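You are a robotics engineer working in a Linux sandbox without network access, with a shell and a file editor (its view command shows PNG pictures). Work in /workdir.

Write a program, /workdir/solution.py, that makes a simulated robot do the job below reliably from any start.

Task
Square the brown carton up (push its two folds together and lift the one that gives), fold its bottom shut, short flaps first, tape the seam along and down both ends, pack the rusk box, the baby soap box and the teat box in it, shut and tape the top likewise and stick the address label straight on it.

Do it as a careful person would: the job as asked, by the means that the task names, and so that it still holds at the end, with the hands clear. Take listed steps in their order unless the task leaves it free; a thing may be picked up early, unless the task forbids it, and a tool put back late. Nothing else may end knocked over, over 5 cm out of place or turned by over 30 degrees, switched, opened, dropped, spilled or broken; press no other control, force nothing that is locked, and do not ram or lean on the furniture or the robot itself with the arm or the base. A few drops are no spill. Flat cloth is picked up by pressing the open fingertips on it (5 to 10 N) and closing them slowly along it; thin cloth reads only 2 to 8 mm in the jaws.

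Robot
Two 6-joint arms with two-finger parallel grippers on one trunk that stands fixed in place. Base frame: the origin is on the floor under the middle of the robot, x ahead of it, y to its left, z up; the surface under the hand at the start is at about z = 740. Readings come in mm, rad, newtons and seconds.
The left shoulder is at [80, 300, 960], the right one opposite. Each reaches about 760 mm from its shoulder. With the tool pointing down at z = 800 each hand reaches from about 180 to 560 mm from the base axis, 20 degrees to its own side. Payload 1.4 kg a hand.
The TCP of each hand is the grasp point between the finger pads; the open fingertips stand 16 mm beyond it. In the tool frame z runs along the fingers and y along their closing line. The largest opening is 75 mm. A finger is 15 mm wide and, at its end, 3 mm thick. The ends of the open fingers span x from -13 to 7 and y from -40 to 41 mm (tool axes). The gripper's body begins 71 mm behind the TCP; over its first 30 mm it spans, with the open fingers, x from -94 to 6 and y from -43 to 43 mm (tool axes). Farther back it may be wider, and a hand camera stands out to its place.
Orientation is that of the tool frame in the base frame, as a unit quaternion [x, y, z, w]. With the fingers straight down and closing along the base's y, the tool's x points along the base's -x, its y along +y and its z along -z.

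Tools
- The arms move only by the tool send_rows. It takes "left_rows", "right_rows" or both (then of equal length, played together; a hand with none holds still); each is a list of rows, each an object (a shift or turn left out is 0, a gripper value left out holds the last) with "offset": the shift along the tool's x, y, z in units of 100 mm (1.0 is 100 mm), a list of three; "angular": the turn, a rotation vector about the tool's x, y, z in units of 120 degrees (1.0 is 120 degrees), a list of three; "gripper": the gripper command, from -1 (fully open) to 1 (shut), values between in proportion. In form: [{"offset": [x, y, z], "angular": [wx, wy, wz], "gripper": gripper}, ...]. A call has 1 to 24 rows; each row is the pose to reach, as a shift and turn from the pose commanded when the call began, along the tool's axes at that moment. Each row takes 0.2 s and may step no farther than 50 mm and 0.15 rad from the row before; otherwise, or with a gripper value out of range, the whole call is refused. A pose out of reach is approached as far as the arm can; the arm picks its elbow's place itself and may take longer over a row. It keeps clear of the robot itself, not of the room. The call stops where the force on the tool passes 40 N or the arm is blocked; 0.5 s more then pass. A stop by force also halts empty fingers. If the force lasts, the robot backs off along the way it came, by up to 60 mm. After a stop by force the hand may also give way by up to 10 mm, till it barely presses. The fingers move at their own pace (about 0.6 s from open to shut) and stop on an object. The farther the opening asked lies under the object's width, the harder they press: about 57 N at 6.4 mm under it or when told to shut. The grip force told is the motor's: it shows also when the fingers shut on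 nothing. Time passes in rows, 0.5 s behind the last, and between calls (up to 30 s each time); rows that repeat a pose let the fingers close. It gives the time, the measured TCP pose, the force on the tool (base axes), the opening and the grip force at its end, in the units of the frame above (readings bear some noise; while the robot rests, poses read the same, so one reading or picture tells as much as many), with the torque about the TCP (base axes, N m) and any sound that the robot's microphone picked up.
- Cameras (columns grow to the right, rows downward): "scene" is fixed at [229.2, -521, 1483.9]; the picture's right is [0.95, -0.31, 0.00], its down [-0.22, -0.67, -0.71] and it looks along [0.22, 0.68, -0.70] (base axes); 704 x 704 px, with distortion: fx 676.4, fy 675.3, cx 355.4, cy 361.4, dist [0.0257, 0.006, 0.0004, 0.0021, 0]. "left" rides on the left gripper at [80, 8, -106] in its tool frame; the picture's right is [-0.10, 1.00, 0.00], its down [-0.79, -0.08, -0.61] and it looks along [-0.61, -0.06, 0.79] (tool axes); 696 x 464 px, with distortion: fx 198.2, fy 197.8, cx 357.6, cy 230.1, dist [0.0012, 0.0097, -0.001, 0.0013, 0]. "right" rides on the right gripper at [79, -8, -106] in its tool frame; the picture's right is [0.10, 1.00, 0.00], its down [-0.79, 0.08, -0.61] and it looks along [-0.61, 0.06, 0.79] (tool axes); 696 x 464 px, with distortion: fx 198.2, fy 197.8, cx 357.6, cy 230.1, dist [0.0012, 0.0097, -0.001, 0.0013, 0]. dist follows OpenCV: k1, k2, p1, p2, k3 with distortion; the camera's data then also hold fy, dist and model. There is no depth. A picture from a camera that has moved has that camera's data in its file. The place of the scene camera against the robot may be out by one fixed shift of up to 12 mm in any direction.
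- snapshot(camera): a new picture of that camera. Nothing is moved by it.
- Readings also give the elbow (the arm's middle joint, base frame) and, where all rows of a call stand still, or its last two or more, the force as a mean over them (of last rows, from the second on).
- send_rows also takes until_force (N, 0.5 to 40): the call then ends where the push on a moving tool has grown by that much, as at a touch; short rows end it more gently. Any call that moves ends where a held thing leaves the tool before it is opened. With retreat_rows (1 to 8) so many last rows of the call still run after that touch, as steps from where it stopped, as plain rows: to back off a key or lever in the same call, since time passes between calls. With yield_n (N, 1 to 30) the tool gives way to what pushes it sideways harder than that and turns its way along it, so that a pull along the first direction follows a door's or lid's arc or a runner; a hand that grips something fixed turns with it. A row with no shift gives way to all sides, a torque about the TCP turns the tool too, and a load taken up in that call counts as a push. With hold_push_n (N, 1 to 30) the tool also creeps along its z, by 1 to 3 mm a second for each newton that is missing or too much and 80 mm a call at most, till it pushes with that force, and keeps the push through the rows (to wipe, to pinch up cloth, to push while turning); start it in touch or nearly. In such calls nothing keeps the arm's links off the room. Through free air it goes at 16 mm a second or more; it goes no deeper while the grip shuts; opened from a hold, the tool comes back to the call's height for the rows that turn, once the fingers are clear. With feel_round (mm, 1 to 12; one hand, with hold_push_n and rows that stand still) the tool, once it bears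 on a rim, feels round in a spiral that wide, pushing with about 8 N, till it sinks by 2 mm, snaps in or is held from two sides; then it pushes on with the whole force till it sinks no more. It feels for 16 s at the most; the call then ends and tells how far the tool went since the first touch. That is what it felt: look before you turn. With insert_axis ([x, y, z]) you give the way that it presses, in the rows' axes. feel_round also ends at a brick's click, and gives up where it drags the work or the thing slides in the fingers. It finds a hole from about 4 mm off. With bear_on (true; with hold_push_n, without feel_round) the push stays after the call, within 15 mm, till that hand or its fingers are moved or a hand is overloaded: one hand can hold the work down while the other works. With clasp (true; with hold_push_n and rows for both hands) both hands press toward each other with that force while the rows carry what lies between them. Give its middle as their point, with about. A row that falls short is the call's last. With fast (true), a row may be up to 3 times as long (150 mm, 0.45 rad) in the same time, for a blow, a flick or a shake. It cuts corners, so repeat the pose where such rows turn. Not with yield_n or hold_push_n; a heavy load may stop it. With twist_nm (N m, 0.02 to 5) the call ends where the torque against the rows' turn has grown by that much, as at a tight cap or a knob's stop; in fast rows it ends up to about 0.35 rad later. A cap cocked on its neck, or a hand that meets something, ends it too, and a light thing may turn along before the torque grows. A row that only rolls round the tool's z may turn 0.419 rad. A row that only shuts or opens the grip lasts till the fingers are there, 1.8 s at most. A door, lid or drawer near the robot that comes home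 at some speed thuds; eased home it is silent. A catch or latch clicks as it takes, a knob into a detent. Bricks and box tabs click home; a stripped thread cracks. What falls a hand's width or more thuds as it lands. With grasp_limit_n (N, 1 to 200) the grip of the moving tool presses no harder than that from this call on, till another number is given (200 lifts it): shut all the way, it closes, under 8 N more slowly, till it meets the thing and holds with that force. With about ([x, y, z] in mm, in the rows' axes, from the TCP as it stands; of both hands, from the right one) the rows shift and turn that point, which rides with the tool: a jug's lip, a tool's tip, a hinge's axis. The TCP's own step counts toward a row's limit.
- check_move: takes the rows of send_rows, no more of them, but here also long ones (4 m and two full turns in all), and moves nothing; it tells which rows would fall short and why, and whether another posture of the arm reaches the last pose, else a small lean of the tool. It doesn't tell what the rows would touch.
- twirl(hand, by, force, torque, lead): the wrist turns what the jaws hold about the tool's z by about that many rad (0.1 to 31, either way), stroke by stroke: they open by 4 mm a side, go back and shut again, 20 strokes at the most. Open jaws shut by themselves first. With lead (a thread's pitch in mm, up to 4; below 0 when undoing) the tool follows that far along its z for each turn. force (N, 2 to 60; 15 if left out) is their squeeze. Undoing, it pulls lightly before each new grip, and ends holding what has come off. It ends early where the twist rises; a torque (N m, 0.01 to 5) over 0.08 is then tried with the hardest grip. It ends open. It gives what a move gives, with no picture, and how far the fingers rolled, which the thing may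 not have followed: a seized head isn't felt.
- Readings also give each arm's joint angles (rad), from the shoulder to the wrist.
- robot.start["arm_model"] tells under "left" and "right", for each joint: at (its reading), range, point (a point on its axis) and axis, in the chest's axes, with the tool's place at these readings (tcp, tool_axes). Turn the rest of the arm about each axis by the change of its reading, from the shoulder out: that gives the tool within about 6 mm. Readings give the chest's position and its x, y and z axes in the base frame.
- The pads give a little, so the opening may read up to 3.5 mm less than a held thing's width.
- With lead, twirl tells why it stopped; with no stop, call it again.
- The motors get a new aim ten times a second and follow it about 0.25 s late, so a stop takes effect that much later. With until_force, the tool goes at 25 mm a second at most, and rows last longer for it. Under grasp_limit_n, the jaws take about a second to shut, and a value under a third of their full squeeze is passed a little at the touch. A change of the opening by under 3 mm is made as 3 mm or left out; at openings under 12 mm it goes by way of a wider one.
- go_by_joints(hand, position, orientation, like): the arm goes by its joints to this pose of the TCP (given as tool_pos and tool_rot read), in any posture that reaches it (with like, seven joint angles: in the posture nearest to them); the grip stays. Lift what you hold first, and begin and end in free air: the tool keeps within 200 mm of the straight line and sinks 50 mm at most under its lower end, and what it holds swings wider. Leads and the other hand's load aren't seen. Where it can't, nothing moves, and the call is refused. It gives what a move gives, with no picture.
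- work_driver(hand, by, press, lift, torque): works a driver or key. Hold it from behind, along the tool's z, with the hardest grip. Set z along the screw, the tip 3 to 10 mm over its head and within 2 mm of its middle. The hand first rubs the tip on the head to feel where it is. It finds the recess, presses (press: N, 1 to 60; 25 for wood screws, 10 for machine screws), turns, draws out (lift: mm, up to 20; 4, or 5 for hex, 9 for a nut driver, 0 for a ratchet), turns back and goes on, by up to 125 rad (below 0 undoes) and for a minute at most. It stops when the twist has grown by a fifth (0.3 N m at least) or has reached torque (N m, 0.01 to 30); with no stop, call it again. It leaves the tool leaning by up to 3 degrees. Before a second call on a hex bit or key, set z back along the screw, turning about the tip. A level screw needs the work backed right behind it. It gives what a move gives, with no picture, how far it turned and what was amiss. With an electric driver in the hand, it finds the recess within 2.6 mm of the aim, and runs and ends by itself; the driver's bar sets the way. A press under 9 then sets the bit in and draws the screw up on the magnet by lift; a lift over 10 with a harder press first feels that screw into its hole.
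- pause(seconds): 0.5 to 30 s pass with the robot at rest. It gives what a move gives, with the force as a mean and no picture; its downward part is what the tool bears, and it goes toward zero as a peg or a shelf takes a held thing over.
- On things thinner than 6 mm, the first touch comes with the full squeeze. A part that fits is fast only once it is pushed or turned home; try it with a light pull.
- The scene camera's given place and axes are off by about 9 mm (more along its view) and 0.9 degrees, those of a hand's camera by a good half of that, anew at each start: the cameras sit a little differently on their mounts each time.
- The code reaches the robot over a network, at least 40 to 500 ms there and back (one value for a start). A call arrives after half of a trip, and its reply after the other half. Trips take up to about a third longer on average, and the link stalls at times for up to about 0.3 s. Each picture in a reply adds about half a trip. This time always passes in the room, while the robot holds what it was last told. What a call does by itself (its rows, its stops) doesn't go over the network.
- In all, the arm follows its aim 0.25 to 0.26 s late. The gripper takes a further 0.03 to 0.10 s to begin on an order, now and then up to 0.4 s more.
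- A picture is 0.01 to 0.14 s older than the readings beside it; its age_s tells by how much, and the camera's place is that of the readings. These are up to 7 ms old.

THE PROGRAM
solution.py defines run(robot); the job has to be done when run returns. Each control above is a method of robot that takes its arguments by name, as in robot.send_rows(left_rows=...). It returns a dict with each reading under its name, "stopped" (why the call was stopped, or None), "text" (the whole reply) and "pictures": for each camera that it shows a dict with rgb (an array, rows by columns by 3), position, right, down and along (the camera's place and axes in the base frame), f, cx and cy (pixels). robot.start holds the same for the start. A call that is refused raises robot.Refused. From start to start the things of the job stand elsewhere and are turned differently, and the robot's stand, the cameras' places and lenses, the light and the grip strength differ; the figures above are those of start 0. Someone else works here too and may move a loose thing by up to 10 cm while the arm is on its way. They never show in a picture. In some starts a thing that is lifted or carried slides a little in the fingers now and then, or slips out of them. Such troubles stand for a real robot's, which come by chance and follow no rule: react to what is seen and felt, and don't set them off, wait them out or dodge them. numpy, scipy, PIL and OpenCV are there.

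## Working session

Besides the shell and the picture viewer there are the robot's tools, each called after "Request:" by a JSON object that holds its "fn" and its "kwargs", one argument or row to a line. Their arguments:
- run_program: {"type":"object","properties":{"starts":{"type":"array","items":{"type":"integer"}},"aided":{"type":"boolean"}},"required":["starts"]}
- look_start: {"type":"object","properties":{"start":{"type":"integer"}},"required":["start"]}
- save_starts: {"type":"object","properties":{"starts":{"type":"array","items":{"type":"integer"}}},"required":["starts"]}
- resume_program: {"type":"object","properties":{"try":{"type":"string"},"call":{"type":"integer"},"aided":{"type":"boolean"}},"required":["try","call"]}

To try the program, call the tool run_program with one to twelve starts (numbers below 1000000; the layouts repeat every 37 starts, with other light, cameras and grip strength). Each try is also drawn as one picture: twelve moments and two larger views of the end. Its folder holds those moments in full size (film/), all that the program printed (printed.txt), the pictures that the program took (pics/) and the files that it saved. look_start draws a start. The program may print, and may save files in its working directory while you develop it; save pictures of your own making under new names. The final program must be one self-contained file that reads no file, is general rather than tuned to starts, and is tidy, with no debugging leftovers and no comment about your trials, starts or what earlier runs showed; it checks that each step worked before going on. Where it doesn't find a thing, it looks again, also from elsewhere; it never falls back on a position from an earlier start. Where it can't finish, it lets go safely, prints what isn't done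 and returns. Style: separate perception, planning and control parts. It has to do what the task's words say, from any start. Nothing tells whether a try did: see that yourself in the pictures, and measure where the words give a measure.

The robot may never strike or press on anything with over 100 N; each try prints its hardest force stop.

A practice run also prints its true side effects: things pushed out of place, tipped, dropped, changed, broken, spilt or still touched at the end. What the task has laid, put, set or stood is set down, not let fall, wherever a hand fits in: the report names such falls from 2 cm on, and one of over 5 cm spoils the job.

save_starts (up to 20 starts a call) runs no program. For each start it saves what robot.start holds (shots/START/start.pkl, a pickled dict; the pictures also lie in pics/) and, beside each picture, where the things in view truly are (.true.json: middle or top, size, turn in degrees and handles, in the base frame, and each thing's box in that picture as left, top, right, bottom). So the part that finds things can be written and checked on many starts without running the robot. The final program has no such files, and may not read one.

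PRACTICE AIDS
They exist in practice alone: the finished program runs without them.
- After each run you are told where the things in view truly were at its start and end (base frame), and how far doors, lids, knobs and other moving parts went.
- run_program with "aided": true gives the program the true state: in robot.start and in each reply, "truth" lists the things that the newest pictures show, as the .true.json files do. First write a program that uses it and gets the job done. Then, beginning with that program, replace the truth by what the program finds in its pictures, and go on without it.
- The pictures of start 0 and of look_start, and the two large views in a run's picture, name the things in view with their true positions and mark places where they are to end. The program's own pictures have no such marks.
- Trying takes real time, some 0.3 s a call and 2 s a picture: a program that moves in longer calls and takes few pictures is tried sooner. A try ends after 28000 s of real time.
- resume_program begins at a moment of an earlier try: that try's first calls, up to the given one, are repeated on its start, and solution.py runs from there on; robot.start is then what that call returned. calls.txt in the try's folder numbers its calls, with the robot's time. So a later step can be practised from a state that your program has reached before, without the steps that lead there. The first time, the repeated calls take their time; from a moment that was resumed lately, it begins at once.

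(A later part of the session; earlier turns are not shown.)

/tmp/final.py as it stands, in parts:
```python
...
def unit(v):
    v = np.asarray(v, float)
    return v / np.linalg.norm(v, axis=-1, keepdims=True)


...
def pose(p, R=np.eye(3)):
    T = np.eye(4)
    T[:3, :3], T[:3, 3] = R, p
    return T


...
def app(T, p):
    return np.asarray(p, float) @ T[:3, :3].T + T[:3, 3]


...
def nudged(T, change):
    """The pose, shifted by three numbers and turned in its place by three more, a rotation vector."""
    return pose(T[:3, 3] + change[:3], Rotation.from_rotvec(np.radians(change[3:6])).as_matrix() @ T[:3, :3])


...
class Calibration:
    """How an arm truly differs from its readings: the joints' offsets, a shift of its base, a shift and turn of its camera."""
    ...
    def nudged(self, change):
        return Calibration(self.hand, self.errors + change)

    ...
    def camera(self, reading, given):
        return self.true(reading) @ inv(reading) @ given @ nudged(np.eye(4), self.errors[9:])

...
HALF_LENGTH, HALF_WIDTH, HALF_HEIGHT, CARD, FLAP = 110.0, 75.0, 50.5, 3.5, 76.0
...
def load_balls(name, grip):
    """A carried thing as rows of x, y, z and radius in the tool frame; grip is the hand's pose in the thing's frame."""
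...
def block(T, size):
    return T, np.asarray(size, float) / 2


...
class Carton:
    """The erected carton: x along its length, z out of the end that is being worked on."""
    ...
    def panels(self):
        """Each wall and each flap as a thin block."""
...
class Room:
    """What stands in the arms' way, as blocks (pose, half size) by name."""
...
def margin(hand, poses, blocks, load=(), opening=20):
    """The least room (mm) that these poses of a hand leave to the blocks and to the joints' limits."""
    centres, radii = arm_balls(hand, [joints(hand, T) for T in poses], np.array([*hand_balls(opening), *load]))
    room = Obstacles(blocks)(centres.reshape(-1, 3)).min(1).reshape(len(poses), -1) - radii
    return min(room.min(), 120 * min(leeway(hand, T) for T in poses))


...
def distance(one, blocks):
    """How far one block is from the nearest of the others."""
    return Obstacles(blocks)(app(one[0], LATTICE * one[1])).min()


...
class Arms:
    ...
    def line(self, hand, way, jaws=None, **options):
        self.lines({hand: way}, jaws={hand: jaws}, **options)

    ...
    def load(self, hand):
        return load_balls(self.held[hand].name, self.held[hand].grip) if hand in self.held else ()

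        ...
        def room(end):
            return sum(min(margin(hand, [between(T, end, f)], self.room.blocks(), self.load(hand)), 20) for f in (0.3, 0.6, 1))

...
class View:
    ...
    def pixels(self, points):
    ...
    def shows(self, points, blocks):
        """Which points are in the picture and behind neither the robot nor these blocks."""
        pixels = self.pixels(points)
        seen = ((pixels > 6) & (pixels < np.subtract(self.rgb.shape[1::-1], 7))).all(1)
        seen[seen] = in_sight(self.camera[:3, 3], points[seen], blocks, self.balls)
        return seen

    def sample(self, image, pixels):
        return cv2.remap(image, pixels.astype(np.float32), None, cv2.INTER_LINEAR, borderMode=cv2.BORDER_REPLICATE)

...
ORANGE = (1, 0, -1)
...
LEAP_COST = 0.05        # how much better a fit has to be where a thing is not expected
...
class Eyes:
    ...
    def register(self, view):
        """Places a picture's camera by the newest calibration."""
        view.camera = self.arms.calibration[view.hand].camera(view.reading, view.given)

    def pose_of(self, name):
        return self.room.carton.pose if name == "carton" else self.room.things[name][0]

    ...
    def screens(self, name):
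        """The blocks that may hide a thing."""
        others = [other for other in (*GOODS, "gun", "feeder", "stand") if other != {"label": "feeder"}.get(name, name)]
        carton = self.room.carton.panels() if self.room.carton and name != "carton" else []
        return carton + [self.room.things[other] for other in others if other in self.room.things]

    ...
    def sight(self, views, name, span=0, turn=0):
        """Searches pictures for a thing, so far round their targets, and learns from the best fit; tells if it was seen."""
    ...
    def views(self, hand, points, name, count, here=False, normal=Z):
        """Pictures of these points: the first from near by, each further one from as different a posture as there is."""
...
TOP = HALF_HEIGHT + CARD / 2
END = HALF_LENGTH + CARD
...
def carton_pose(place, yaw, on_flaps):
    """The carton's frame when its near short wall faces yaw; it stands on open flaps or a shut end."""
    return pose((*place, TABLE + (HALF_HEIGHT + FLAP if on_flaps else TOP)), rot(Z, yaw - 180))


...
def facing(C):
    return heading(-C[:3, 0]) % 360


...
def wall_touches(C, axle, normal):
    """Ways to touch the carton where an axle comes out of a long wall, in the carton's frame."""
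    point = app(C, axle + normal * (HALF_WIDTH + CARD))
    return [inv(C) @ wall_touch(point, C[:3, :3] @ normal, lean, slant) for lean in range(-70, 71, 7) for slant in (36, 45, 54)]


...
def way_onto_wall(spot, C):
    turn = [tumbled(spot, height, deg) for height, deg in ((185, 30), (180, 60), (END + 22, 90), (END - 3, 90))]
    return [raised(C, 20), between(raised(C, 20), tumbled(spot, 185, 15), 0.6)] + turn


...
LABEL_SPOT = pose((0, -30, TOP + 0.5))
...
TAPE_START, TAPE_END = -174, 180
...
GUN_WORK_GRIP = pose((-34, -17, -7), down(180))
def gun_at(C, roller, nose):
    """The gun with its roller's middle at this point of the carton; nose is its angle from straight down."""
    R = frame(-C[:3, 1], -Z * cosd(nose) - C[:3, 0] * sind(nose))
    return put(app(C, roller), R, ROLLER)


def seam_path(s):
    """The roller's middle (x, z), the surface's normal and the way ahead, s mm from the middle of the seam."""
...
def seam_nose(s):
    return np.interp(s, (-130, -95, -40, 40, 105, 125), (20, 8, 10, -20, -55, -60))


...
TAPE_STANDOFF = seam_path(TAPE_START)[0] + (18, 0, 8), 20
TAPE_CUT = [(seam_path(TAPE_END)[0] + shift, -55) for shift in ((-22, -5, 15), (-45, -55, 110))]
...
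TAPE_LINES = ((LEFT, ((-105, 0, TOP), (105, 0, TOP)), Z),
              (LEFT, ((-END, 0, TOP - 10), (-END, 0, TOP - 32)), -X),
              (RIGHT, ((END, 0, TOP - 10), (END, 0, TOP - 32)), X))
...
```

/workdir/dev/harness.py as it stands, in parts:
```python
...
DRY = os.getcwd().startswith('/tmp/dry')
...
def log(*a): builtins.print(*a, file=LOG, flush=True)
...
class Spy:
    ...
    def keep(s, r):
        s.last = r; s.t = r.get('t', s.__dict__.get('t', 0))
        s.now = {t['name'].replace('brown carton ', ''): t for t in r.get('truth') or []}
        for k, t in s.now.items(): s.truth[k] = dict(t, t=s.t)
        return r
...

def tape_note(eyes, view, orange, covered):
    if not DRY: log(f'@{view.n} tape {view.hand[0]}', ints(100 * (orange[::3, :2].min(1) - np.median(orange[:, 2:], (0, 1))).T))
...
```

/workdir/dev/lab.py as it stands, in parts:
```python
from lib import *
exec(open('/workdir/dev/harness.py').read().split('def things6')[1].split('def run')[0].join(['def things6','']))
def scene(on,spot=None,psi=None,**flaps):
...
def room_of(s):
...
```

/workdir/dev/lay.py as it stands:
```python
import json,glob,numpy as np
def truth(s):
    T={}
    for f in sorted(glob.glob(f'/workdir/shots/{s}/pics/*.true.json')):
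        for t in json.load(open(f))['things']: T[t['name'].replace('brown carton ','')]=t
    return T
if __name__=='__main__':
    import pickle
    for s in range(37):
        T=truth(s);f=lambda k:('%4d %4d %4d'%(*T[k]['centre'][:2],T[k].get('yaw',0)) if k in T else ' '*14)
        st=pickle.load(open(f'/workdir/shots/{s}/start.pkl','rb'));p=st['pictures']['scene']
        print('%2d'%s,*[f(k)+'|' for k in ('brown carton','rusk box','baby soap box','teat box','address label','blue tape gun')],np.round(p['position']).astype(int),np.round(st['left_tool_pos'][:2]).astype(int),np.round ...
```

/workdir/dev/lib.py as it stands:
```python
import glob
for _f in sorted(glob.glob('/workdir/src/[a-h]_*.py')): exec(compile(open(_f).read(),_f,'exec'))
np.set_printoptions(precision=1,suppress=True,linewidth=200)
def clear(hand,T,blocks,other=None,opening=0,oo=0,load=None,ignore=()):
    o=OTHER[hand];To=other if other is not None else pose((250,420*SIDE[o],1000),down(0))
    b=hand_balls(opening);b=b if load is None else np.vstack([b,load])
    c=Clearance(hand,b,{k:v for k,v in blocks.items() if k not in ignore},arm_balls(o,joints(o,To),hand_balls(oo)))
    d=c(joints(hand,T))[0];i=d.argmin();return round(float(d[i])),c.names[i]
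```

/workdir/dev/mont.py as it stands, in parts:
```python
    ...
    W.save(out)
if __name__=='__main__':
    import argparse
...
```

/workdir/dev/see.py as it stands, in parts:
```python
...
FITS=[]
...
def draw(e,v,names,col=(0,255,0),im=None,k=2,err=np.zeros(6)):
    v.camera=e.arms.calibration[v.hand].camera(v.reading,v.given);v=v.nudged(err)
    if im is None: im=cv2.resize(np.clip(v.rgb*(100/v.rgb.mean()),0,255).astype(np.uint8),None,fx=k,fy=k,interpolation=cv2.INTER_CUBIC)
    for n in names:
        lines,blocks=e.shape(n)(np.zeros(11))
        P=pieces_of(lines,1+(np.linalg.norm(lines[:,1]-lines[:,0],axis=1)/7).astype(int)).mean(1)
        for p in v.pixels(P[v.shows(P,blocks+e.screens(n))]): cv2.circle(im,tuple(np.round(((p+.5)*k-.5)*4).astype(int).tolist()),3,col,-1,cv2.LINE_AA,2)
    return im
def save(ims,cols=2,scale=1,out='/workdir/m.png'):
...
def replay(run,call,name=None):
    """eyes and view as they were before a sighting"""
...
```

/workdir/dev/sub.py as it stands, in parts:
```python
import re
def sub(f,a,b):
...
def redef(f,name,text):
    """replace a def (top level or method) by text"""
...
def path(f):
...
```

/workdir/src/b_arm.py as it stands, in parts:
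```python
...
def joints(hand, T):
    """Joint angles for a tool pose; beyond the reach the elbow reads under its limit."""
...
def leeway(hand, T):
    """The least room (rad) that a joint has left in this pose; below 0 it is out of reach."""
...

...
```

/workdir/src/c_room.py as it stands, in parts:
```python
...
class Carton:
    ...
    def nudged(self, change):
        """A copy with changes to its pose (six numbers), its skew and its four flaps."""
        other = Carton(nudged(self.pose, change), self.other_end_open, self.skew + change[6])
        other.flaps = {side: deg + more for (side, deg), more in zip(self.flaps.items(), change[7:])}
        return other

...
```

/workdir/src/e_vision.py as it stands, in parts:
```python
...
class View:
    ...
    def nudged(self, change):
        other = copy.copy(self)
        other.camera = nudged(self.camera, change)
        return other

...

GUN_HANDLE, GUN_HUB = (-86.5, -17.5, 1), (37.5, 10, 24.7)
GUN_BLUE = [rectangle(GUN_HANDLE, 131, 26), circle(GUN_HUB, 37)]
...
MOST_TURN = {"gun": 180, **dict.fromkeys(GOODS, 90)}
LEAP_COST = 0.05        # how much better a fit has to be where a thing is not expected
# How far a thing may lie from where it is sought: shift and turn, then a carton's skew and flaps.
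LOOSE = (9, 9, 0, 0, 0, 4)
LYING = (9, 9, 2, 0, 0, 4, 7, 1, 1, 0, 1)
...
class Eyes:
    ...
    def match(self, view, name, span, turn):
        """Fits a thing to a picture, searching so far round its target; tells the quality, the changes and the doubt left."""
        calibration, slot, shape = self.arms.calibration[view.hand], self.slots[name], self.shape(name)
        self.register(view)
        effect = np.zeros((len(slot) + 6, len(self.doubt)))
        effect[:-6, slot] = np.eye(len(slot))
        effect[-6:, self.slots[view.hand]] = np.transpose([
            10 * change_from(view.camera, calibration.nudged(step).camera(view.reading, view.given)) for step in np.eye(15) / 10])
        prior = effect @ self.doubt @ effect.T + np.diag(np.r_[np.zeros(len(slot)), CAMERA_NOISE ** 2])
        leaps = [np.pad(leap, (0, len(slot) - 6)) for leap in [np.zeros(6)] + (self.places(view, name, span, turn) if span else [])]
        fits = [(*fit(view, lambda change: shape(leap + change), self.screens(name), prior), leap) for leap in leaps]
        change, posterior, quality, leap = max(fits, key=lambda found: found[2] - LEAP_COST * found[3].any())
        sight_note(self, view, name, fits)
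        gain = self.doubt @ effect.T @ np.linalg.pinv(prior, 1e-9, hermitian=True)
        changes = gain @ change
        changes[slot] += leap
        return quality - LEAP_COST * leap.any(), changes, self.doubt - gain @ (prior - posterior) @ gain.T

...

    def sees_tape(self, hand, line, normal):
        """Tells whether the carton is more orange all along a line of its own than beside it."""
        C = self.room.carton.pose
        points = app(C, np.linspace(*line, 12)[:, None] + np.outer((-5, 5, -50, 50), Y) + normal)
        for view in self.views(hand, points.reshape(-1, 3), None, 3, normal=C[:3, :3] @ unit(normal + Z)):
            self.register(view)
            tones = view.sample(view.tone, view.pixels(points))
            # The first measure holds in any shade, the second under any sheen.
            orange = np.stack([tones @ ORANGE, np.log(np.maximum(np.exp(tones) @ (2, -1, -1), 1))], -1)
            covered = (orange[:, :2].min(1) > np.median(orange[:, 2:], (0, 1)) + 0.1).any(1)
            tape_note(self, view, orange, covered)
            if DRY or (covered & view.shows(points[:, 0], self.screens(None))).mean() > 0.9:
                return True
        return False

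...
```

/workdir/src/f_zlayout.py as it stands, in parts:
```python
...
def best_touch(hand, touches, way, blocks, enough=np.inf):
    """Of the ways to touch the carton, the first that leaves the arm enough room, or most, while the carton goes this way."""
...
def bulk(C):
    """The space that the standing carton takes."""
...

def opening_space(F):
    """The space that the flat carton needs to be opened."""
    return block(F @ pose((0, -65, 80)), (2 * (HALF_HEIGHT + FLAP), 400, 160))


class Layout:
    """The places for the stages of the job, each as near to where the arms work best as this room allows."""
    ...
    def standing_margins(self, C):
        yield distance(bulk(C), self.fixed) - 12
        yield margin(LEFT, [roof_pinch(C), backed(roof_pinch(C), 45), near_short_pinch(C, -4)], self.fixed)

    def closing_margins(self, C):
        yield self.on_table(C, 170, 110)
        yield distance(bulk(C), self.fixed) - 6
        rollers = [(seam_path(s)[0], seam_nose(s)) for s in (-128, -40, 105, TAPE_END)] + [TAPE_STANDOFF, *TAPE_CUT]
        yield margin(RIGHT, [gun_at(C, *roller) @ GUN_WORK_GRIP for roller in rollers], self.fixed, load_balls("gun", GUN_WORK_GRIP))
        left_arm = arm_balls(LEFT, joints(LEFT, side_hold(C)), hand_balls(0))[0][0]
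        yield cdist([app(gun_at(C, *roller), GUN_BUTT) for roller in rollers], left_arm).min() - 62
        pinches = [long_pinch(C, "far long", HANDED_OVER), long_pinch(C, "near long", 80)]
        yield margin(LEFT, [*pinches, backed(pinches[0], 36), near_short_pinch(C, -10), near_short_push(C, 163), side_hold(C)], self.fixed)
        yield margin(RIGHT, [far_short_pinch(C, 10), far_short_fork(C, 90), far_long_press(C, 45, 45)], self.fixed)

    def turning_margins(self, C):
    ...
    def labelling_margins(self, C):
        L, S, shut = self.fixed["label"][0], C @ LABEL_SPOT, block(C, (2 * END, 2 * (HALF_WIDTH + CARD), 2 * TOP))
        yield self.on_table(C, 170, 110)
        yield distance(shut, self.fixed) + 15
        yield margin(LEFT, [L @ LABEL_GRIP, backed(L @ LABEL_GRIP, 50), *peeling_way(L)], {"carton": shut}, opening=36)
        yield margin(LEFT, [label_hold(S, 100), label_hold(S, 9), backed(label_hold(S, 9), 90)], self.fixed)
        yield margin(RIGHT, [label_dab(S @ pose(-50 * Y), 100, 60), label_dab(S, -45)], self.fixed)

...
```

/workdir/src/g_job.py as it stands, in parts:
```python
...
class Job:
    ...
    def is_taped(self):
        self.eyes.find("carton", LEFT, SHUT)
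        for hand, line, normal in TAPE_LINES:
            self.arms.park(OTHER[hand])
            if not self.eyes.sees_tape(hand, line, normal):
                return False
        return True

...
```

```bash
cd /workdir; cat src/b_arm.py; cat > /tmp/x.py <<'EOF'
import sys; sys.path.insert(0,'/workdir/dev')
from lab import *
import lib
lib.layout_note=lambda *a:0
r=room_of(1);L=Layout(r)
for p in ((420,15,143),(390,-102,123),(405,15,143),(405,15,148)):
  C=carton_pose(p[:2],p[2],True);print(p,np.round(list(L.turning_margins(C))))
  rollers = [(seam_path(s)[0], seam_nose(s)) for s in (-128, -40, 105, TAPE_END)] + [TAPE_STANDOFF, *TAPE_CUT]
  for ro in rollers:
    T=gun_at(C,*ro)@GUN_WORK_GRIP;m=round(margin(RIGHT,[T],L.fixed,load_balls('gun',GUN_WORK_GRIP)))
    if m<20: print('  ',ro[0].round(),m,round(120*leeway(RIGHT,T)),np.degrees(joints(RIGHT,T)).round())
  way = [C @ pose(-20 * Y), *way_onto_wall(L.packing, C)]
  T=best_touch(RIGHT,wall_touches(C,-10*Z,-Y),way,L.fixed)
  for s in way[:2]+way[-1:]: print('   t',round(margin(RIGHT,[s@T],L.fixed)),round(120*leeway(RIGHT,s@T)),np.degrees(joints(RIGHT,s@T)).round())
EOF
python3 /tmp/x.py
```

```text
# --------------------------------------------------------------- arm model

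HANDS = LEFT, RIGHT = "left", "right"
SIDE = {LEFT: 1, RIGHT: -1}
OTHER = {LEFT: RIGHT, RIGHT: LEFT}
UPPER_ARM, FOREARM, WRIST, HAND, HAND_OFFSET, SHOULDER_OFFSET = 264.0, 252.2, 74.0, 166.3, 44.0, 20.0
ELBOW_BEND = 0.2404
JOINT_LOW = np.array([-2.583, -1.536, ELBOW_BEND, -1.536, 0.035, -2.059])
JOINT_HIGH = np.array([3.019, 2.059, 3.054, 1.536, 3.107, 2.059])
EASY_LOW = np.array([-1.6, -0.25, 0.68, -1.36, 0.21, -1.88])      # free of the limits and of the robot's own body
EASY_HIGH = np.array([1.25, 1.88, 2.4, 1.36, 2.93, 1.88])
JOINT_STIFFNESS = np.array([300, 300, 300, 14, 14.5, 12.0])     # N m per rad


def arm_base(hand):
    return np.array([60.0, 300.0 * SIDE[hand], 960.0])


def joints(hand, T):
    """Joint angles for a tool pose; beyond the reach the elbow reads under its limit."""
    side, x, z = SIDE[hand], T[:3, 0], T[:3, 2]
    wrist = T[:3, 3] - HAND * z - HAND_OFFSET * x - arm_base(hand)
    azimuth = np.arctan2(wrist[1], wrist[0])
    out = np.array([np.cos(azimuth), np.sin(azimuth), 0.0])
    across = np.array([-out[1], out[0], 0.0])
    pitch = (np.arctan2(z @ out, z[2]) + 1.07) % (2 * np.pi) - 1.07
    link = np.sin(pitch) * out + np.cos(pitch) * Z
    span = wrist - WRIST * link - SHOULDER_OFFSET * out
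    length = np.linalg.norm(span)
    elbow = np.arccos(np.clip((length ** 2 - UPPER_ARM ** 2 - FOREARM ** 2) / (2 * UPPER_ARM * FOREARM), -1, 1))
    shoulder = np.arctan2(span @ out, span[2]) - np.arctan2(FOREARM * np.sin(elbow), UPPER_ARM + FOREARM * np.cos(elbow))
    elbow += ELBOW_BEND - max(0.0, length - UPPER_ARM - FOREARM) / 100
    x0 = np.cross(across, link)
    roll = np.arctan2(x @ np.cross(z, x0), x @ x0)
    return np.array([-side * azimuth, shoulder, elbow, pitch - shoulder - elbow,
                     np.pi / 2 + side * np.arcsin(np.clip(z @ across, -1, 1)), -side * roll])


def chain(hand, q):
    """Tool poses, joint axes and points on these axes for rows of joint angles."""
    q, side = np.asarray(q, float)[..., None], SIDE[hand]
    azimuth, yaw, roll = -side * q[..., 0, :], side * (q[..., 4, :] - np.pi / 2), -side * q[..., 5, :]
    out = np.cos(azimuth) * X + np.sin(azimuth) * Y
    across = np.cos(azimuth) * Y - np.sin(azimuth) * X
    upper, fore, link = (np.sin(a) * out + np.cos(a) * Z for a in (
        q[..., 1, :], q[..., 1, :] + q[..., 2, :] - ELBOW_BEND, q[..., 1:4, :].sum(-2)))
    base = arm_base(hand) + 0 * out
    shoulder = base + SHOULDER_OFFSET * out
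    elbow = shoulder + UPPER_ARM * upper
    wrist = elbow + FOREARM * fore
    hub = wrist + WRIST * link
    z = np.cos(yaw) * link + np.sin(yaw) * across
    x0 = np.cross(across, link)
    x = np.cos(roll) * x0 + np.sin(roll) * np.cross(z, x0)
    T = np.zeros(out.shape[:-1] + (4, 4))
    T[..., :3, :] = np.stack([x, np.cross(z, x), z, hub + HAND * z + HAND_OFFSET * x], -1)
    T[..., 3, 3] = 1
    axes = np.stack([0 * out - side * Z, across, across, across, -side * x0, -side * z], -2)
    return T, axes, np.stack([base, shoulder, elbow, wrist, hub, hub], -2)


def tool_pose(hand, q):
    return chain(hand, q)[0]


def leeway(hand, T):
    """The least room (rad) that a joint has left in this pose; below 0 it is out of reach."""
    q = joints(hand, T)
    return min((q - JOINT_LOW).min(), (JOINT_HIGH - q).min())


def is_easy(hand, T):
    q = joints(hand, T)
    return ((EASY_LOW < q) & (q < EASY_HIGH)).all()


def tipped_outward(hand, T):
    """The pose with the fingers tipped ever farther away from the shoulder."""
    across = np.cross(T[:3, 3] - arm_base(hand), Z)
    return (pose(T[:3, 3], rot(across, deg) @ T[:3, :3]) for deg in range(0, 45, 2))


def eased(hand, T):
    """The pose, tipped outward as far as the arm's reach asks."""
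    return next((E for E in tipped_outward(hand, T) if leeway(hand, E) > 0.15), T)


def jacobian(hand, q, point):
    """Metres that a point of the tool moves for each rad of each joint (6 x 3)."""
    _, axes, points = chain(hand, q)
    return np.cross(axes, np.asarray(point, float) - points) / 1000


def wind_up(hand, q, loads):
    """How far the joints' aims must lie beyond q for the tool to exert loads [(force, point)]."""
    return sum((jacobian(hand, q, p) @ np.asarray(f, float) for f, p in loads), np.zeros(6)) / JOINT_STIFFNESS


class Calibration:
    """How an arm truly differs from its readings: the joints' offsets, a shift of its base, a shift and turn of its camera."""

    SPREAD = np.array([0.5, 0.6, 0.8, 3.5, 2, 2, 2, 2, 2, 3.5, 3.5, 3.5, 0.35, 0.35, 0.35])

    def __init__(self, hand, errors=np.zeros(15)):
        self.hand, self.errors, self.offsets = hand, errors, np.radians(errors[:6])
        home = pose(arm_base(hand) + 220 * X, down())
        self.shift = errors[6:9] + (home - tool_pose(hand, joints(hand, home) + self.offsets))[:3, 3]

    def nudged(self, change):
        return Calibration(self.hand, self.errors + change)

    def true(self, reading):
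        return moved(tool_pose(self.hand, joints(self.hand, reading) + self.offsets), self.shift)

    def camera(self, reading, given):
        return self.true(reading) @ inv(reading) @ given @ nudged(np.eye(4), self.errors[9:])

    def command(self, T):
        """What to command for the true pose T; at a joint's limit only the fingertips' place is made good."""
        for T in tipped_outward(self.hand, T):
            q = joints(self.hand, moved(T, -self.shift)) - self.offsets
            if q[2] > ELBOW_BEND + 0.15:
                break
        for _ in range(8):
            command = tool_pose(self.hand, np.clip(q, JOINT_LOW + 0.02, JOINT_HIGH - 0.02))
            miss = tip_of(T) - tip_of(self.true(command))
            if np.linalg.norm(miss) < 0.2:
                break
            q = joints(self.hand, moved(command, miss))
        if np.linalg.norm(miss) > 8:
            raise Trouble(f"out of the {self.hand} arm's reach")
        return command


def hand_balls(opening):
    """The hand as rows of x, y, z and radius in the tool frame."""
    balls = []
    for z, thick, x0 in ((15, 1.5, -8), (5, 3.5, -13), (-10, 6.5, -20), (-25, 12, -33), (-40, 18, -52), (-55, 24, -78)):
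        for x in np.linspace(x0, 7, 2 if z > -20 else 4):
            balls += [(x, side * (opening / 2 + y), z, 0) for side in (-1, 1) for y in (0, thick)]
    balls += [(x, y, z, 0) for z in (-71, -101) for x in np.linspace(-94, 6, 5) for y in np.linspace(-50, 50, 5)]
    balls += [(-44, 0, z, 35) for z in (-120, -145, -170)] + [(x, 0, x / 6 - 125, 6) for x in (10, 35, 60)]
    return np.array(balls + [(84, 0, -112, 20)], float)


def arm_balls(hand, q, tool_balls):
    """Centres (rows of q x balls x 3) and radii of the balls that cover a hand and its arm."""
    T, axes, points = chain(hand, np.atleast_2d(q))
    wrist_motor = points[:, None, 4] + 53 * SIDE[hand] * axes[:, None, 4]
    elbow_housing = 0.85 * points[:, None, 2] + 0.15 * points[:, None, 3]
    centres = [tool_balls[:, :3] @ T[:, :3, :3].transpose(0, 2, 1) + T[:, None, :3, 3], wrist_motor, elbow_housing]
    radii = [tool_balls[:, 3], [36, 85]]
    for joint, radius, parts in ((1, 45, np.linspace(0.4, 1, 5)), (2, 40, np.linspace(0.3, 1, 6)), (3, 40, np.linspace(0, 1, 3))):
        a, b = points[:, None, joint], points[:, None, joint + 1]
        centres.append(a + (b - a) * parts[:, None])
        radii.append(np.full(len(parts), radius))
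    return np.concatenate(centres, 1), np.concatenate(radii)
(420, 15, 143) [44.  6.  9.  5.  2. 32. 12. 26.]
   [-170.  -55.  115.] 9 95 [ 96.   3. 121. -34. 133. -55.]
   t 26 31 [ 55.  19. 160. -69. 133.  28.]
   t 38 42 [ 55.  14. 155. -60. 133.  28.]
   t 52 52 [ 8. 43. 91. 63. 44.  4.]
(390, -102, 123) [103.  11.  15.   9.  31.  48.   0. -14.]
   [-170.  -55.  115.] 15 55 [ 95.   6. 118. -34. 152. -55.]
   t -14 32 [ 65.   4. 155.   2. 163.  82.]
   t 3 34 [ 62.   1. 151.   0. 162.  74.]
   t 46 46 [11. 42. 87. 66. 52.  7.]
(405, 15, 143) [34. 18. -6.  5. -3. 38. 22. 11.]
   [-170.  -55.  115.] -6 90 [ 98.   4. 121. -34. 135. -55.]
   t 11 27 [ 58.  17. 162. -69. 136.  30.]
   t 23 38 [ 58.  13. 157. -59. 136.  29.]
   t 52 52 [ 8. 43. 91. 63. 44.  4.]
(405, 15, 148) [ 30.  16.  -7.  31. -11.  43.  22.  19.]
   [-170.  -55.  115.] -7 98 [ 99.  -4. 128. -34. 131. -55.]
   t 19 22 [ 53.  18. 164. -75. 127.  25.]
   t 30 33 [ 53.  12. 159. -64. 127.  25.]
   t 52 52 [ 8. 43. 91. 63. 44.  4.]
```

```bash
cd /workdir; python3 - <<'EOF'
import sys; sys.path.insert(0,'/workdir/dev')
from sub import *
sub('fz','''        yield distance(bulk(C), self.fixed) - 6
''','''        yield distance(bulk(C), self.fixed) - 12
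''')
EOF
cat > /tmp/x.py <<'EOF'
import sys; sys.path.insert(0,'/workdir/dev')
from lab import *
import lib,pickle
lib.layout_note=lambda T,m: m.__name__[:4] in('turn','clos','stan') and print('place',m.__name__[:4],T[:2,3].round(),round(facing(T)),np.round(list(m(T))))
for run in ('094_start1','094_start15','094_start18','093_start33'):
    import glob
    f=sorted(glob.glob(f'/workdir/runs/{run}/state_*.pkl'),key=lambda f:int(f.split('_')[-1][:-4]))[0]
    st=pickle.load(open(f,'rb'));r=Room();r.things=st['things'];r.carton=Carton(None,0);vars(r.carton).update(st['carton']);Layout(r)
EOF
python3 /tmp/x.py
```

```text
place turn [420.  15.] 143 [47. -3.  9.  5.  2. 32.  9. 26.]
place stan [405.  30.] 143 [18. 27.]
place clos [ 390. -117.] 123 [117.   9.   7.  21.  23.  52.]
place turn [ 405. -150.] 118 [150.  15.  18.   2.  40.  53.  -2.   3.]
place stan [ 375. -135.] 118 [34. 16.]
place clos [ 390. -117.] 123 [119.   8.   7.  21.  23.  52.]
place turn [ 405. -150.] 118 [149.  16.  21.   2.  40.  53.  -2.   3.]
place stan [ 375. -135.] 118 [34. 16.]
place clos [ 390. -117.] 123 [118.   7.   7.  21.  23.  52.]
place turn [435. -60.] 138 [17. 35. 28. 41. 18. 52. 57. 15.]
place stan [435. -60.] 138 [35. 14.]
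place clos [ 420. -117.] 123 [41. 15. 14. 12. 24. 56.]
```

```bash
cd /workdir; grep -h "is_taped\|turn_over . cart\|tumble . cart\|lay_label . cart\|slide . cart" runs/09[234]_*/log.txt | awk '{print $2,$3,$5,$6}' | sort | awk '{k=$1" "$2; if(k!=l){printf "\n%s: ",k;l=k}; printf "%s%s ",$3,($4=="NO"?"NO":"")}' ; cat > /tmp/x.py <<'EOF'
import sys; sys.path.insert(0,'/workdir/dev')
from see import *
ims=[]
for c in (218,221):
    e,v=replay('094_start46',c,'carton');im=draw(e,v,['carton'],(255,0,0));e.sight([v],*v.args);ims.append(draw(e,v,['carton'],im=im)[:800,250:1150]);print([(round(f[2]*100),f[3][[0,1,5]].round(),f[0][[0,1,5]].round()) for f in FITS])
save(ims,2,.8)
EOF
python3 /tmp/x.py
```

```text
is_taped l: [19,20,26,5,2,24] [21,24,3,25,5,14] [21,28,23,21,17,21] [22,22,18,14,15,4] [22,23,11,14,11,16] [22,25,21,14,6,1] [23,22,14,11,13,5] [23,22,32,16,30,4] [23,23,15,12,12,12] [23,26,22,21,4,2] [24,12,24,14,9,14] [24,24,23,14,22,4] [25,25,24,14,26,16] [25,25,24,24,25,12] [25,25,24,4,19,11] [25,26,19,14,11,23] [25,26,22,24,21,16] [25,28,5,5] [25,29,27,17,7,2] [26,26,6,23,7,15] [26,27,24,15,5,5] [27,27,22,23,5,1] [27,29] [28,19,19,28,9,10] [28,28,14,27,14,31] [28,29,15,5,4] [29,26,17,32,15,3] [29,30,17] [30,29,19,19,18,8] [32,31,16,20] [32,31,17] [32,32] [33,33,13,20,18,15] 
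lay_label r: [21,21,4,14,6,12] [23,21,12,12,3,4] [23,23,13,21,10,18] [24,25,7,14,3,9] [25,25,14,4,20,13] [26,27,15,14,22,8] [28,28,8,7,15,3] [29,29,17,25,22,4] [30,30,8,10,14,19] [31,30,7,13,12,18] [33,33,19,13,24,21] [35,35,13,24,16,20] 
slide l: [25,25,12,13,16,16,13] [26,26,19,16,15,6,7] [29,29,22,16,19,23] [29,31,19,26,25] [30,26,29,25,28,16] [32,32,23,17,18,9] [34,32,17,23,13,17,19] [38,38,27,19,18,16,5] 
tumble l: [10,1,3,10,2,1]NO [24,2,5,8,4,3] [24,5,3,3,4,5] [25,6,7,3,9,3] [25,7,9,9,3,7] [26,3,7,1,9,13] [28,10,5,8,3,2] [28,9,7,6,4,5] [29,14,12,22,29,17] [29,4,3,6,8,13] [29,6,3,5,4,3] [32,4,3,4,11,5] [33,3,7,6,7,3] [36,3,5,4,6,13] [36,3,5,5,4,13] [36,7,9,5,15,12] [39,1,2,4,4,13] [4,3,14,5,5,18]NO [4,8,8,4,5,4]NO [41,4,6,6,4,6] [41,7,6,8,16,5] [42,7,7,22,32,40] [43,15,14,34,25,27] [43,5,5,6,11,6] [44,9,10,3,17,22] [45,5,4,18,3,13] [46,15,11,7,28,5] [46,4,6,4,6,6] [46,7,5,5,13,6] [49,15,14,19,6,20] [5,11,14,3,2]NO [7,16,18]NO [9,17,15,13]NO 
tumble r: [10,30,12,9,18,25] [11,15,8,16,10,7]NO [12,15,18,16,11,20]NO [12,19,18,5,4,16]NO [14,15,17,11,11,8]NO [15,8]NO [26,4,4,4,8,2] [29,4,4,20,2] [30] [31,1,1,2,2,4] [33,3,11,6,5,13] [33,3,9,5,21,13] [34,3,4,12,2,3] [34,7,3,9,6,6] [35,3,12,2,7,12] [37,7,4,3,10,7] [38,4,3,3,6,5] [38,9,7,3,6,5] [39,11,3,7,11,8] [4,12,11,8,7,3]NO [41,11,17,5,6,5] [42,13,12,7,2,6] [45,13,14,3,9,4] [45,7,4,7,7,5] [46,3,8,3,8,5] [47,14,3] [48,13,13,30,5,28] [48,4,15,10,35,4] [50,4,5,10,6,6] [50,6,7,5,10,3] [51,3,2,6,3] [51,6,5,5,33,5] [51,6,8,7,14,7] [53,10,6,8,7,2] [56,6,3,7,20,8] [6,33,20,4,4,19] [7,14,21,9,7,9]NO [7,16,15,20,20,14]NO [8,21,16,12,7,14]NO 
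turn_over l: [25,25,24,5,6,9] [26,26,13,26,13,4] [27,27,27,15,12,14] [27,27,28,15,27,8] [27,28,26,16,24,10] [29,29,14,16,5,6] [29,29,31,15,8,9] [30,30,30,29,15,10] [31,31,17,31,7,8] [31,31,18,12,4,5] [32,33,18,12,10,8] [35,34,8,19,6,20] [35,35,11,10,20,16] 
turn_over r: [10,18,10,19,16,9]NO [11,12,20,11,17,5]NO [15,15,13,14,16,10]NO [16,26,26,9,13,20] [17,17,12,10,7,21]NO [18,19,8,13,17,6]NO [19,19,17,13,9,9] [19,8,22,9,13,9] [20,11,20,10,13,10] [20,13,20,11,15,5] [20,20,7,6,11,11] [21,20,10,12,12] [21,22,11,14,15,9] [21,22,7,17,12,11] [22,21,21,14,7,14] [23,21,9,11,7,11] [24,25,16,10,11,10] [24,25,8,9,13,13] [25,25,9,4,15,2] [9,21,14,9,14,13]NO [(19, array([0., 0., 0.]), array([17., -5.,  2.])), (20, array([19., -5.,  0.]), array([-4.,  3.,  2.])), (26, array([-17., -44.,   5.]), array([-5.,  3., -3.])), (5, array([ -20., -110.,   30.]), array([ 7., 12.,  9.])), (2, array([-14., -74.,  20.]), array([-11.,  -4.,   2.])), (24, array([-44., -86.,   5.]), array([-4.,  5., -2.]))]
[(21, array([0., 0., 0.]), array([2., 1., 0.])), (24, array([44., 36.,  0.]), array([-4., -0.,  0.])), (3, array([116., -99., -30.]), array([  3., -10.,  -5.])), (25, array([77., 78.,  0.]), array([-3.,  2.,  0.])), (5, array([-52., -87.,   0.]), array([-4.,  0.,  7.])), (14, array([-22., -48.,   0.]), array([-6., 11.,  0.]))]
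```

View /workdir/m.png

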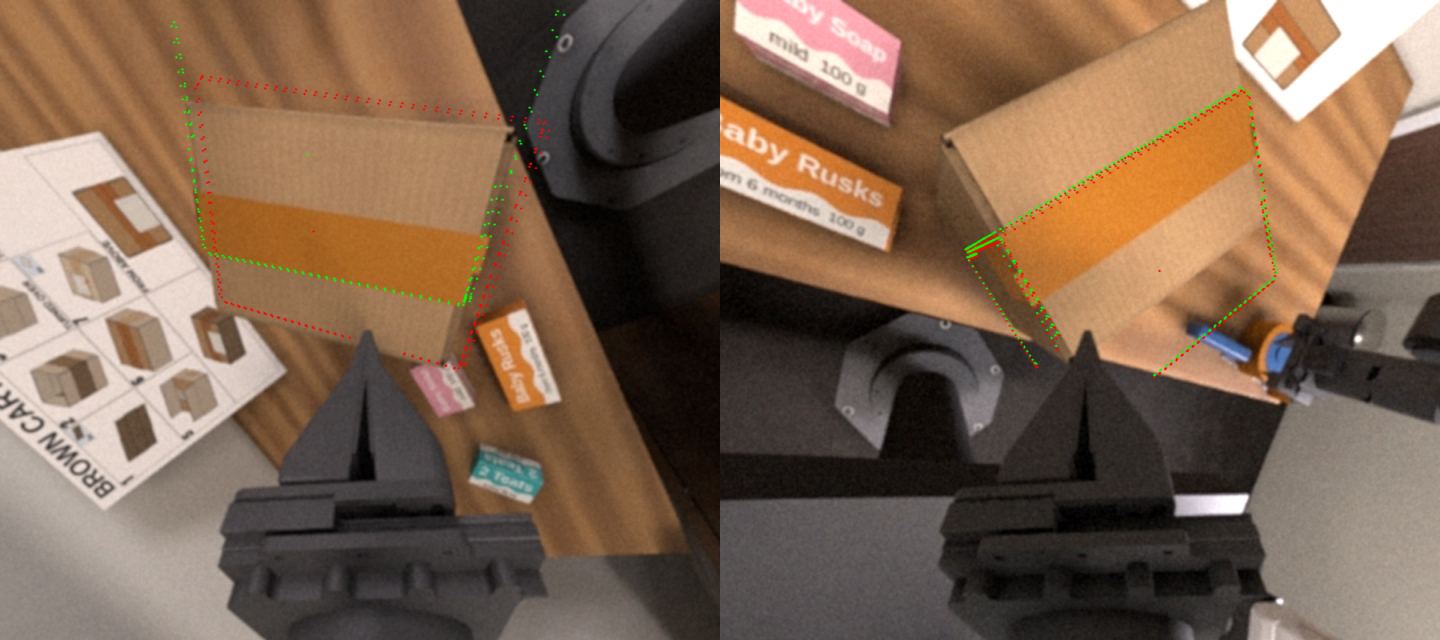

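```bash
cd /workdir; python3 - <<'EOF'
import sys; sys.path.insert(0,'/workdir/dev')
from sub import *
sub('e','''        change, posterior, quality, leap = max(fits, key=lambda found: found[2] - LEAP_COST * found[3].any())
''','''        change, posterior, quality, leap = max(fits, key=lambda found: merit(*found))
''')
sub('e','''        calibration, slot, shape = self.arms.calibration[view.hand], self.slots[name], self.shape(name)
''','''        def merit(change, _, quality, leap):
            if name == "carton" and self.room.carton.taped:
                C = nudged(self.pose_of(name), leap[:6] + change[:6])
                quality += sum(worth * tape_cover(view.nudged(change[-6:]), C, *line[1:]) for line, worth in zip(TAPE_LINES, TAPE_WORTH))
            return quality - LEAP_COST * leap.any()

        calibration, slot, shape = self.arms.calibration[view.hand], self.slots[name], self.shape(name)
''')
sub('e','''LEAP_COST = 0.05        # how much better a fit has to be where a thing is not expected
''','''LEAP_COST = 0.05        # how much better a fit has to be where a thing is not expected
TAPE_WORTH = 0.15, 0.06, 0.06       # how much it counts for a fit that it has tape on the seam and on each end
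''')
redef('e','sees_tape','''
    def sees_tape(self, hand, line, normal):
        C = self.room.carton.pose
        for view in self.views(hand, app(C, tape_probes(line, normal)).reshape(-1, 3), None, 3, normal=C[:3, :3] @ unit(normal + Z)):
            self.register(view)
            tape_note(self, view, tape_cover(view, C, line, normal))
            if DRY or tape_cover(view, C, line, normal, self.screens(None)) > 0.9:
                return True
        return False
''')
sub('e','''GUN_HANDLE, GUN_HUB =''','''def tape_probes(line, normal):
    """Rows of points along a line on the carton: two on the tape, and one on each side of it."""
    return np.linspace(*line, 12)[:, None] + np.outer((-5, 5, -50, 50), Y) + normal


def tape_cover(view, C, line, normal, screens=()):
    """The share of a line on the carton at C that is seen to be more orange than the card on both sides."""
    points = app(C, tape_probes(line, normal))
    tones = view.sample(view.tone, view.pixels(points))
    # The first measure holds in any shade, the second under any sheen.
    orange = np.stack([tones @ ORANGE, np.log(np.maximum(np.exp(tones) @ (2, -1, -1), 1))], -1)
    covered = (orange[:, :2].min(1) > np.median(orange[:, 2:], 0).max(0) + 0.08).any(1)
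    return (covered & view.shows(points[:, 0], [shut_block(C), *screens])).mean()


GUN_HANDLE, GUN_HUB =''')
sub('fz','''        L, S, shut = self.fixed["label"][0], C @ LABEL_SPOT, block(C, (2 * END, 2 * (HALF_WIDTH + CARD), 2 * TOP))
''','''        L, S, shut = self.fixed["label"][0], C @ LABEL_SPOT, shut_block(C)
''')
sub('fz','''def opening_space(F):''','''def shut_block(C):
    return block(C, (2 * END, 2 * (HALF_WIDTH + CARD), 2 * TOP))


def opening_space(F):''')
redef('/workdir/dev/harness.py','tape_note','''
def tape_note(eyes, view, cover):
    if not DRY: log(f'@{view.n} tape {view.hand[0]} {cover:.2f}')
''')
EOF
cat dev/lib.py | head -20; cat > /tmp/x.py <<'EOF'
import sys; sys.path.insert(0,'/workdir/dev')
from see import *
import re
from multiprocessing import Pool
def vm(e,T):
    P = np.array([b[0][:3, 3] for b in e.room.carton.panels()]); r = {}
    for k, t in T.items():
        if k == 'brown carton' or 'wall' in k or 'flap' in k:
            Q = P[::3] if 'flap' not in k else np.delete(P, slice(0, 12, 3), 0); d = Q - t['centre']; r[k] = d[np.linalg.norm(d, axis=1).argmin()]
    return np.linalg.norm(np.median([*r.values()],0)) if r else -1
def one(f):
    st=pickle.load(open(f,'rb'))
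    if not st['carton'] or not st['carton'].get('taped'): return
    run,c=f.split('/')[-3],int(f.split('/')[-1].split('_')[0]);e,v=replay(run,c,'carton');c0=copy.deepcopy(e.room.carton)
    ok=e.sight([v],*v.args);m=vm(e,v.truth)
    v.camera=Calibration(v.hand,st['errors'][v.hand]).camera(v.reading,v.given)
    H=[]
    for ch,_,q,leap in FITS:
        e.room.carton=c0.nudged(leap+ch[:11]);b=sum(w*tape_cover(v.nudged(ch[-6:]),e.room.carton.pose,*l[1:]) for l,w in zip(TAPE_LINES,TAPE_WORTH));H.append((vm(e,v.truth)<9,round(100*(q-.05*leap.any())),round(100*b)))
    t=max([h[1:] for h in H if h[0]],key=sum,default=(0,0));fl=max([h[1:] for h in H if not h[0]],key=sum,default=(0,0))
    return run,c,v.hand[0],round(c0.pose[2,2]),ok,round(m),t,fl
if __name__=='__main__':
    R=[r for r in Pool(2).map(one,sorted(glob.glob('/workdir/runs/09[234]_*/v/*_cart140.pkl'))) if r]
    print(len(R))
    for r in R:
        if not r[4] or r[5]>6 or sum(r[6])-sum(r[7])<10: print(*r)
EOF
time OMP_NUM_THREADS=1 python3 /tmp/x.py
```

```text
import glob
for _f in sorted(glob.glob('/workdir/src/[a-h]_*.py')): exec(compile(open(_f).read(),_f,'exec'))
np.set_printoptions(precision=1,suppress=True,linewidth=200)
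def clear(hand,T,blocks,other=None,opening=0,oo=0,load=None,ignore=()):
    o=OTHER[hand];To=other if other is not None else pose((250,420*SIDE[o],1000),down(0))
    b=hand_balls(opening);b=b if load is None else np.vstack([b,load])
    c=Clearance(hand,b,{k:v for k,v in blocks.items() if k not in ignore},arm_balls(o,joints(o,To),hand_balls(oo)))
    d=c(joints(hand,T))[0];i=d.argmin();return round(float(d[i])),c.names[i]
0
real	0m0.590s
user	0m0.415s
sys	0m0.121s
```

```bash
cd /workdir; ls runs/094_start46/v | grep -E "^2[12]" ; python3 -c "
import pickle,glob
st=pickle.load(open(glob.glob('/workdir/runs/094_start46/v/218_*pkl')[0],'rb'));print(st['carton'])"
```

```text
216.png
216_gun140.pkl
218.png
218_cart140.pkl
22.png
221.png
221_cart140.pkl
224.png
227.png
229.png
22_baby.pkl
22_cart.pkl
22_gun.pkl
22_labe.pkl
22_rusk.pkl
22_teat.pkl
{'pose': array([[ 7.32553347e-01,  6.80709626e-01,  0.00000000e+00,
         4.36411656e+02],
       [-6.80709626e-01,  7.32553347e-01,  0.00000000e+00,
        -4.50747109e+01],
       [ 0.00000000e+00,  0.00000000e+00,  1.00000000e+00,
         8.66500000e+02],
       [ 0.00000000e+00,  0.00000000e+00,  0.00000000e+00,
         1.00000000e+00]]), 'skew': np.float64(0.10797267395032711), 'flaps': {'near short': np.float64(90.0), 'far short': np.float64(90.0), 'near long': np.float64(90.0), 'far long': np.float64(90.0)}, 'other_end_open': True, 'taped': False}
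```

```bash
cd /workdir; python3 - <<'EOF'
import sys; sys.path.insert(0,'/workdir/dev')
from sub import *
sub('c','''        other = Carton(nudged(self.pose, change), self.other_end_open, self.skew + change[6])
''','''        other = copy.copy(self)
        other.pose, other.skew = nudged(self.pose, change), self.skew + change[6]
''')
EOF
sed -i "s/not st\['carton'\].get('taped')/min(st['carton']['flaps'].values())<88/; s/c0=copy.deepcopy/e.room.carton.taped=True;c0=copy.deepcopy/" /tmp/x.py; cp /tmp/x.py dev/tq.py; time OMP_NUM_THREADS=1 python3 dev/tq.py
```

```text
154
092_start0 309 r 0 False 2 (17, 6) (16, 0)
092_start0 317 l 0 True 1 (29, 0) (24, 0)
092_start1 301 r 0 False 5 (0, 0) (14, 6)
092_start1 304 r 0 False 5 (0, 0) (16, 0)
092_start1 306 r 0 False 5 (0, 0) (21, 0)
092_start1 308 r 0 False 24 (0, 0) (11, 6)
092_start1 310 r 0 False 42 (0, 0) (12, 5)
092_start1 317 r 0 False 26 (0, 0) (15, 0)
092_start1 319 r 0 False 24 (0, 0) (16, 2)
092_start1 321 r 0 False 26 (0, 0) (13, 6)
092_start1 323 r 0 True 122 (0, 0) (25, 0)
092_start1 325 r 0 False 122 (0, 0) (7, 0)
092_start1 327 r 0 False 122 (0, 0) (16, 6)
092_start1 334 r 0 True 103 (0, 0) (30, 0)
092_start1 337 l 0 False 51 (0, 0) (10, 0)
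092_start1 339 l 0 False 51 (0, 0) (6, 6)
092_start1 341 l 0 False 51 (0, 0) (4, 3)
092_start1 343 l 0 False 51 (9, 6) (13, 0)
092_start1 345 l 0 False 51 (0, 0) (10, 6)
092_start1 347 l 0 False 51 (0, 0) (13, 6)
092_start1 354 r 0 True 61 (0, 0) (28, 0)
092_start1 356 r 0 False 56 (0, 0) (10, 6)
092_start1 358 r 0 False 56 (0, 0) (14, 0)
092_start1 360 r 0 False 55 (0, 0) (15, 0)
092_start1 362 r 0 False 56 (0, 0) (10, 6)
092_start11 214 l 1 False 12 (23, 15) (27, 0)
092_start11 234 l 1 True 7 (24, 0) (3, 0)
092_start15 423 l 1 True 7 (32, 0) (6, 0)
092_start33 287 r 1 True 7 (31, 0) (-1, 0)
092_start33 572 l 1 True 17 (0, 0) (27, 15)
093_start33 528 l 1 True 6 (21, 21) (17, 21)
094_start18 280 r 1 True 7 (29, 0) (15, 0)
094_start18 302 l 0 True 7 (43, 0) (29, 0)
094_start44 246 r 0 False 1 (18, 6) (8, 4)
094_start45 224 r 1 True 7 (41, 0) (12, 6)
094_start49 236 r 1 True 8 (37, 0) (5, 0)
094_start49 255 r 0 True 7 (45, 0) (2, 0)
094_start50 235 r 1 True 9 (46, 0) (3, 0)
real	1m5.660s
user	1m49.832s
sys	0m10.409s
```

```bash
cd /workdir; cat > /tmp/x.py <<'EOF'
import sys; sys.path.insert(0,'/workdir/dev')
from see import *
ims=[]
for run,c in (('092_start33',572),('094_start44',246),('092_start0',309),('092_start11',214)):
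    e,v=replay(run,c,'carton');e.room.carton.taped=True;im=draw(e,v,['carton'],(255,0,0));e.sight([v],*v.args);ims.append(draw(e,v,['carton'],im=im)[:700,250:1150]);print([(round(f[2]*100),f[3][[0,1,5]].round(),f[0][[0,1,5]].round()) for f in FITS[:3]])
save(ims,2,.7)
EOF
python3 /tmp/x.py; grep -B2 -A2 "^@572" runs/092_start33/log.txt | cut -c1-150
```

```text
[(27, array([0., 0., 0.]), array([-2.,  9., -0.])), (27, array([1., 4., 0.]), array([-3.,  5.,  0.])), (22, array([ 22., -23.,   0.]), array([ 0., -0., -0.]))]
[(18, array([0., 0., 0.]), array([-2., -3.,  1.])), (19, array([ 5., -2., -5.]), array([-5., -3.,  4.])), (8, array([77., -2.,  0.]), array([-4.,  2., -1.]))]
[(17, array([0., 0., 0.]), array([ 1., -6., -1.])), (17, array([ 8., -1.,  0.]), array([-7., -1.,  0.])), (12, array([-97., -10.,   0.]), array([ 1.,  1., -0.]))]
[(23, array([0., 0., 0.]), array([8., 1., 2.])), (22, array([16., -2.,  0.]), array([-3., -1.,  2.])), (32, array([-23., -44.,   5.]), array([-2.,  2., -3.]))]
lowered 0 0.1
@570 set_down r gun [46,46] [1,3,0]-0 
@572 is_taped l cart [27,27,22,23,5,1] [-7,15,0]~8 [-6,90,90,90,90]
@575 tape l [-34,18,32,44,49,55,60,63,66,68,69,67]
@577 tape l [68,67,67,66,65,64,64,64,64,65,65,65]
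```

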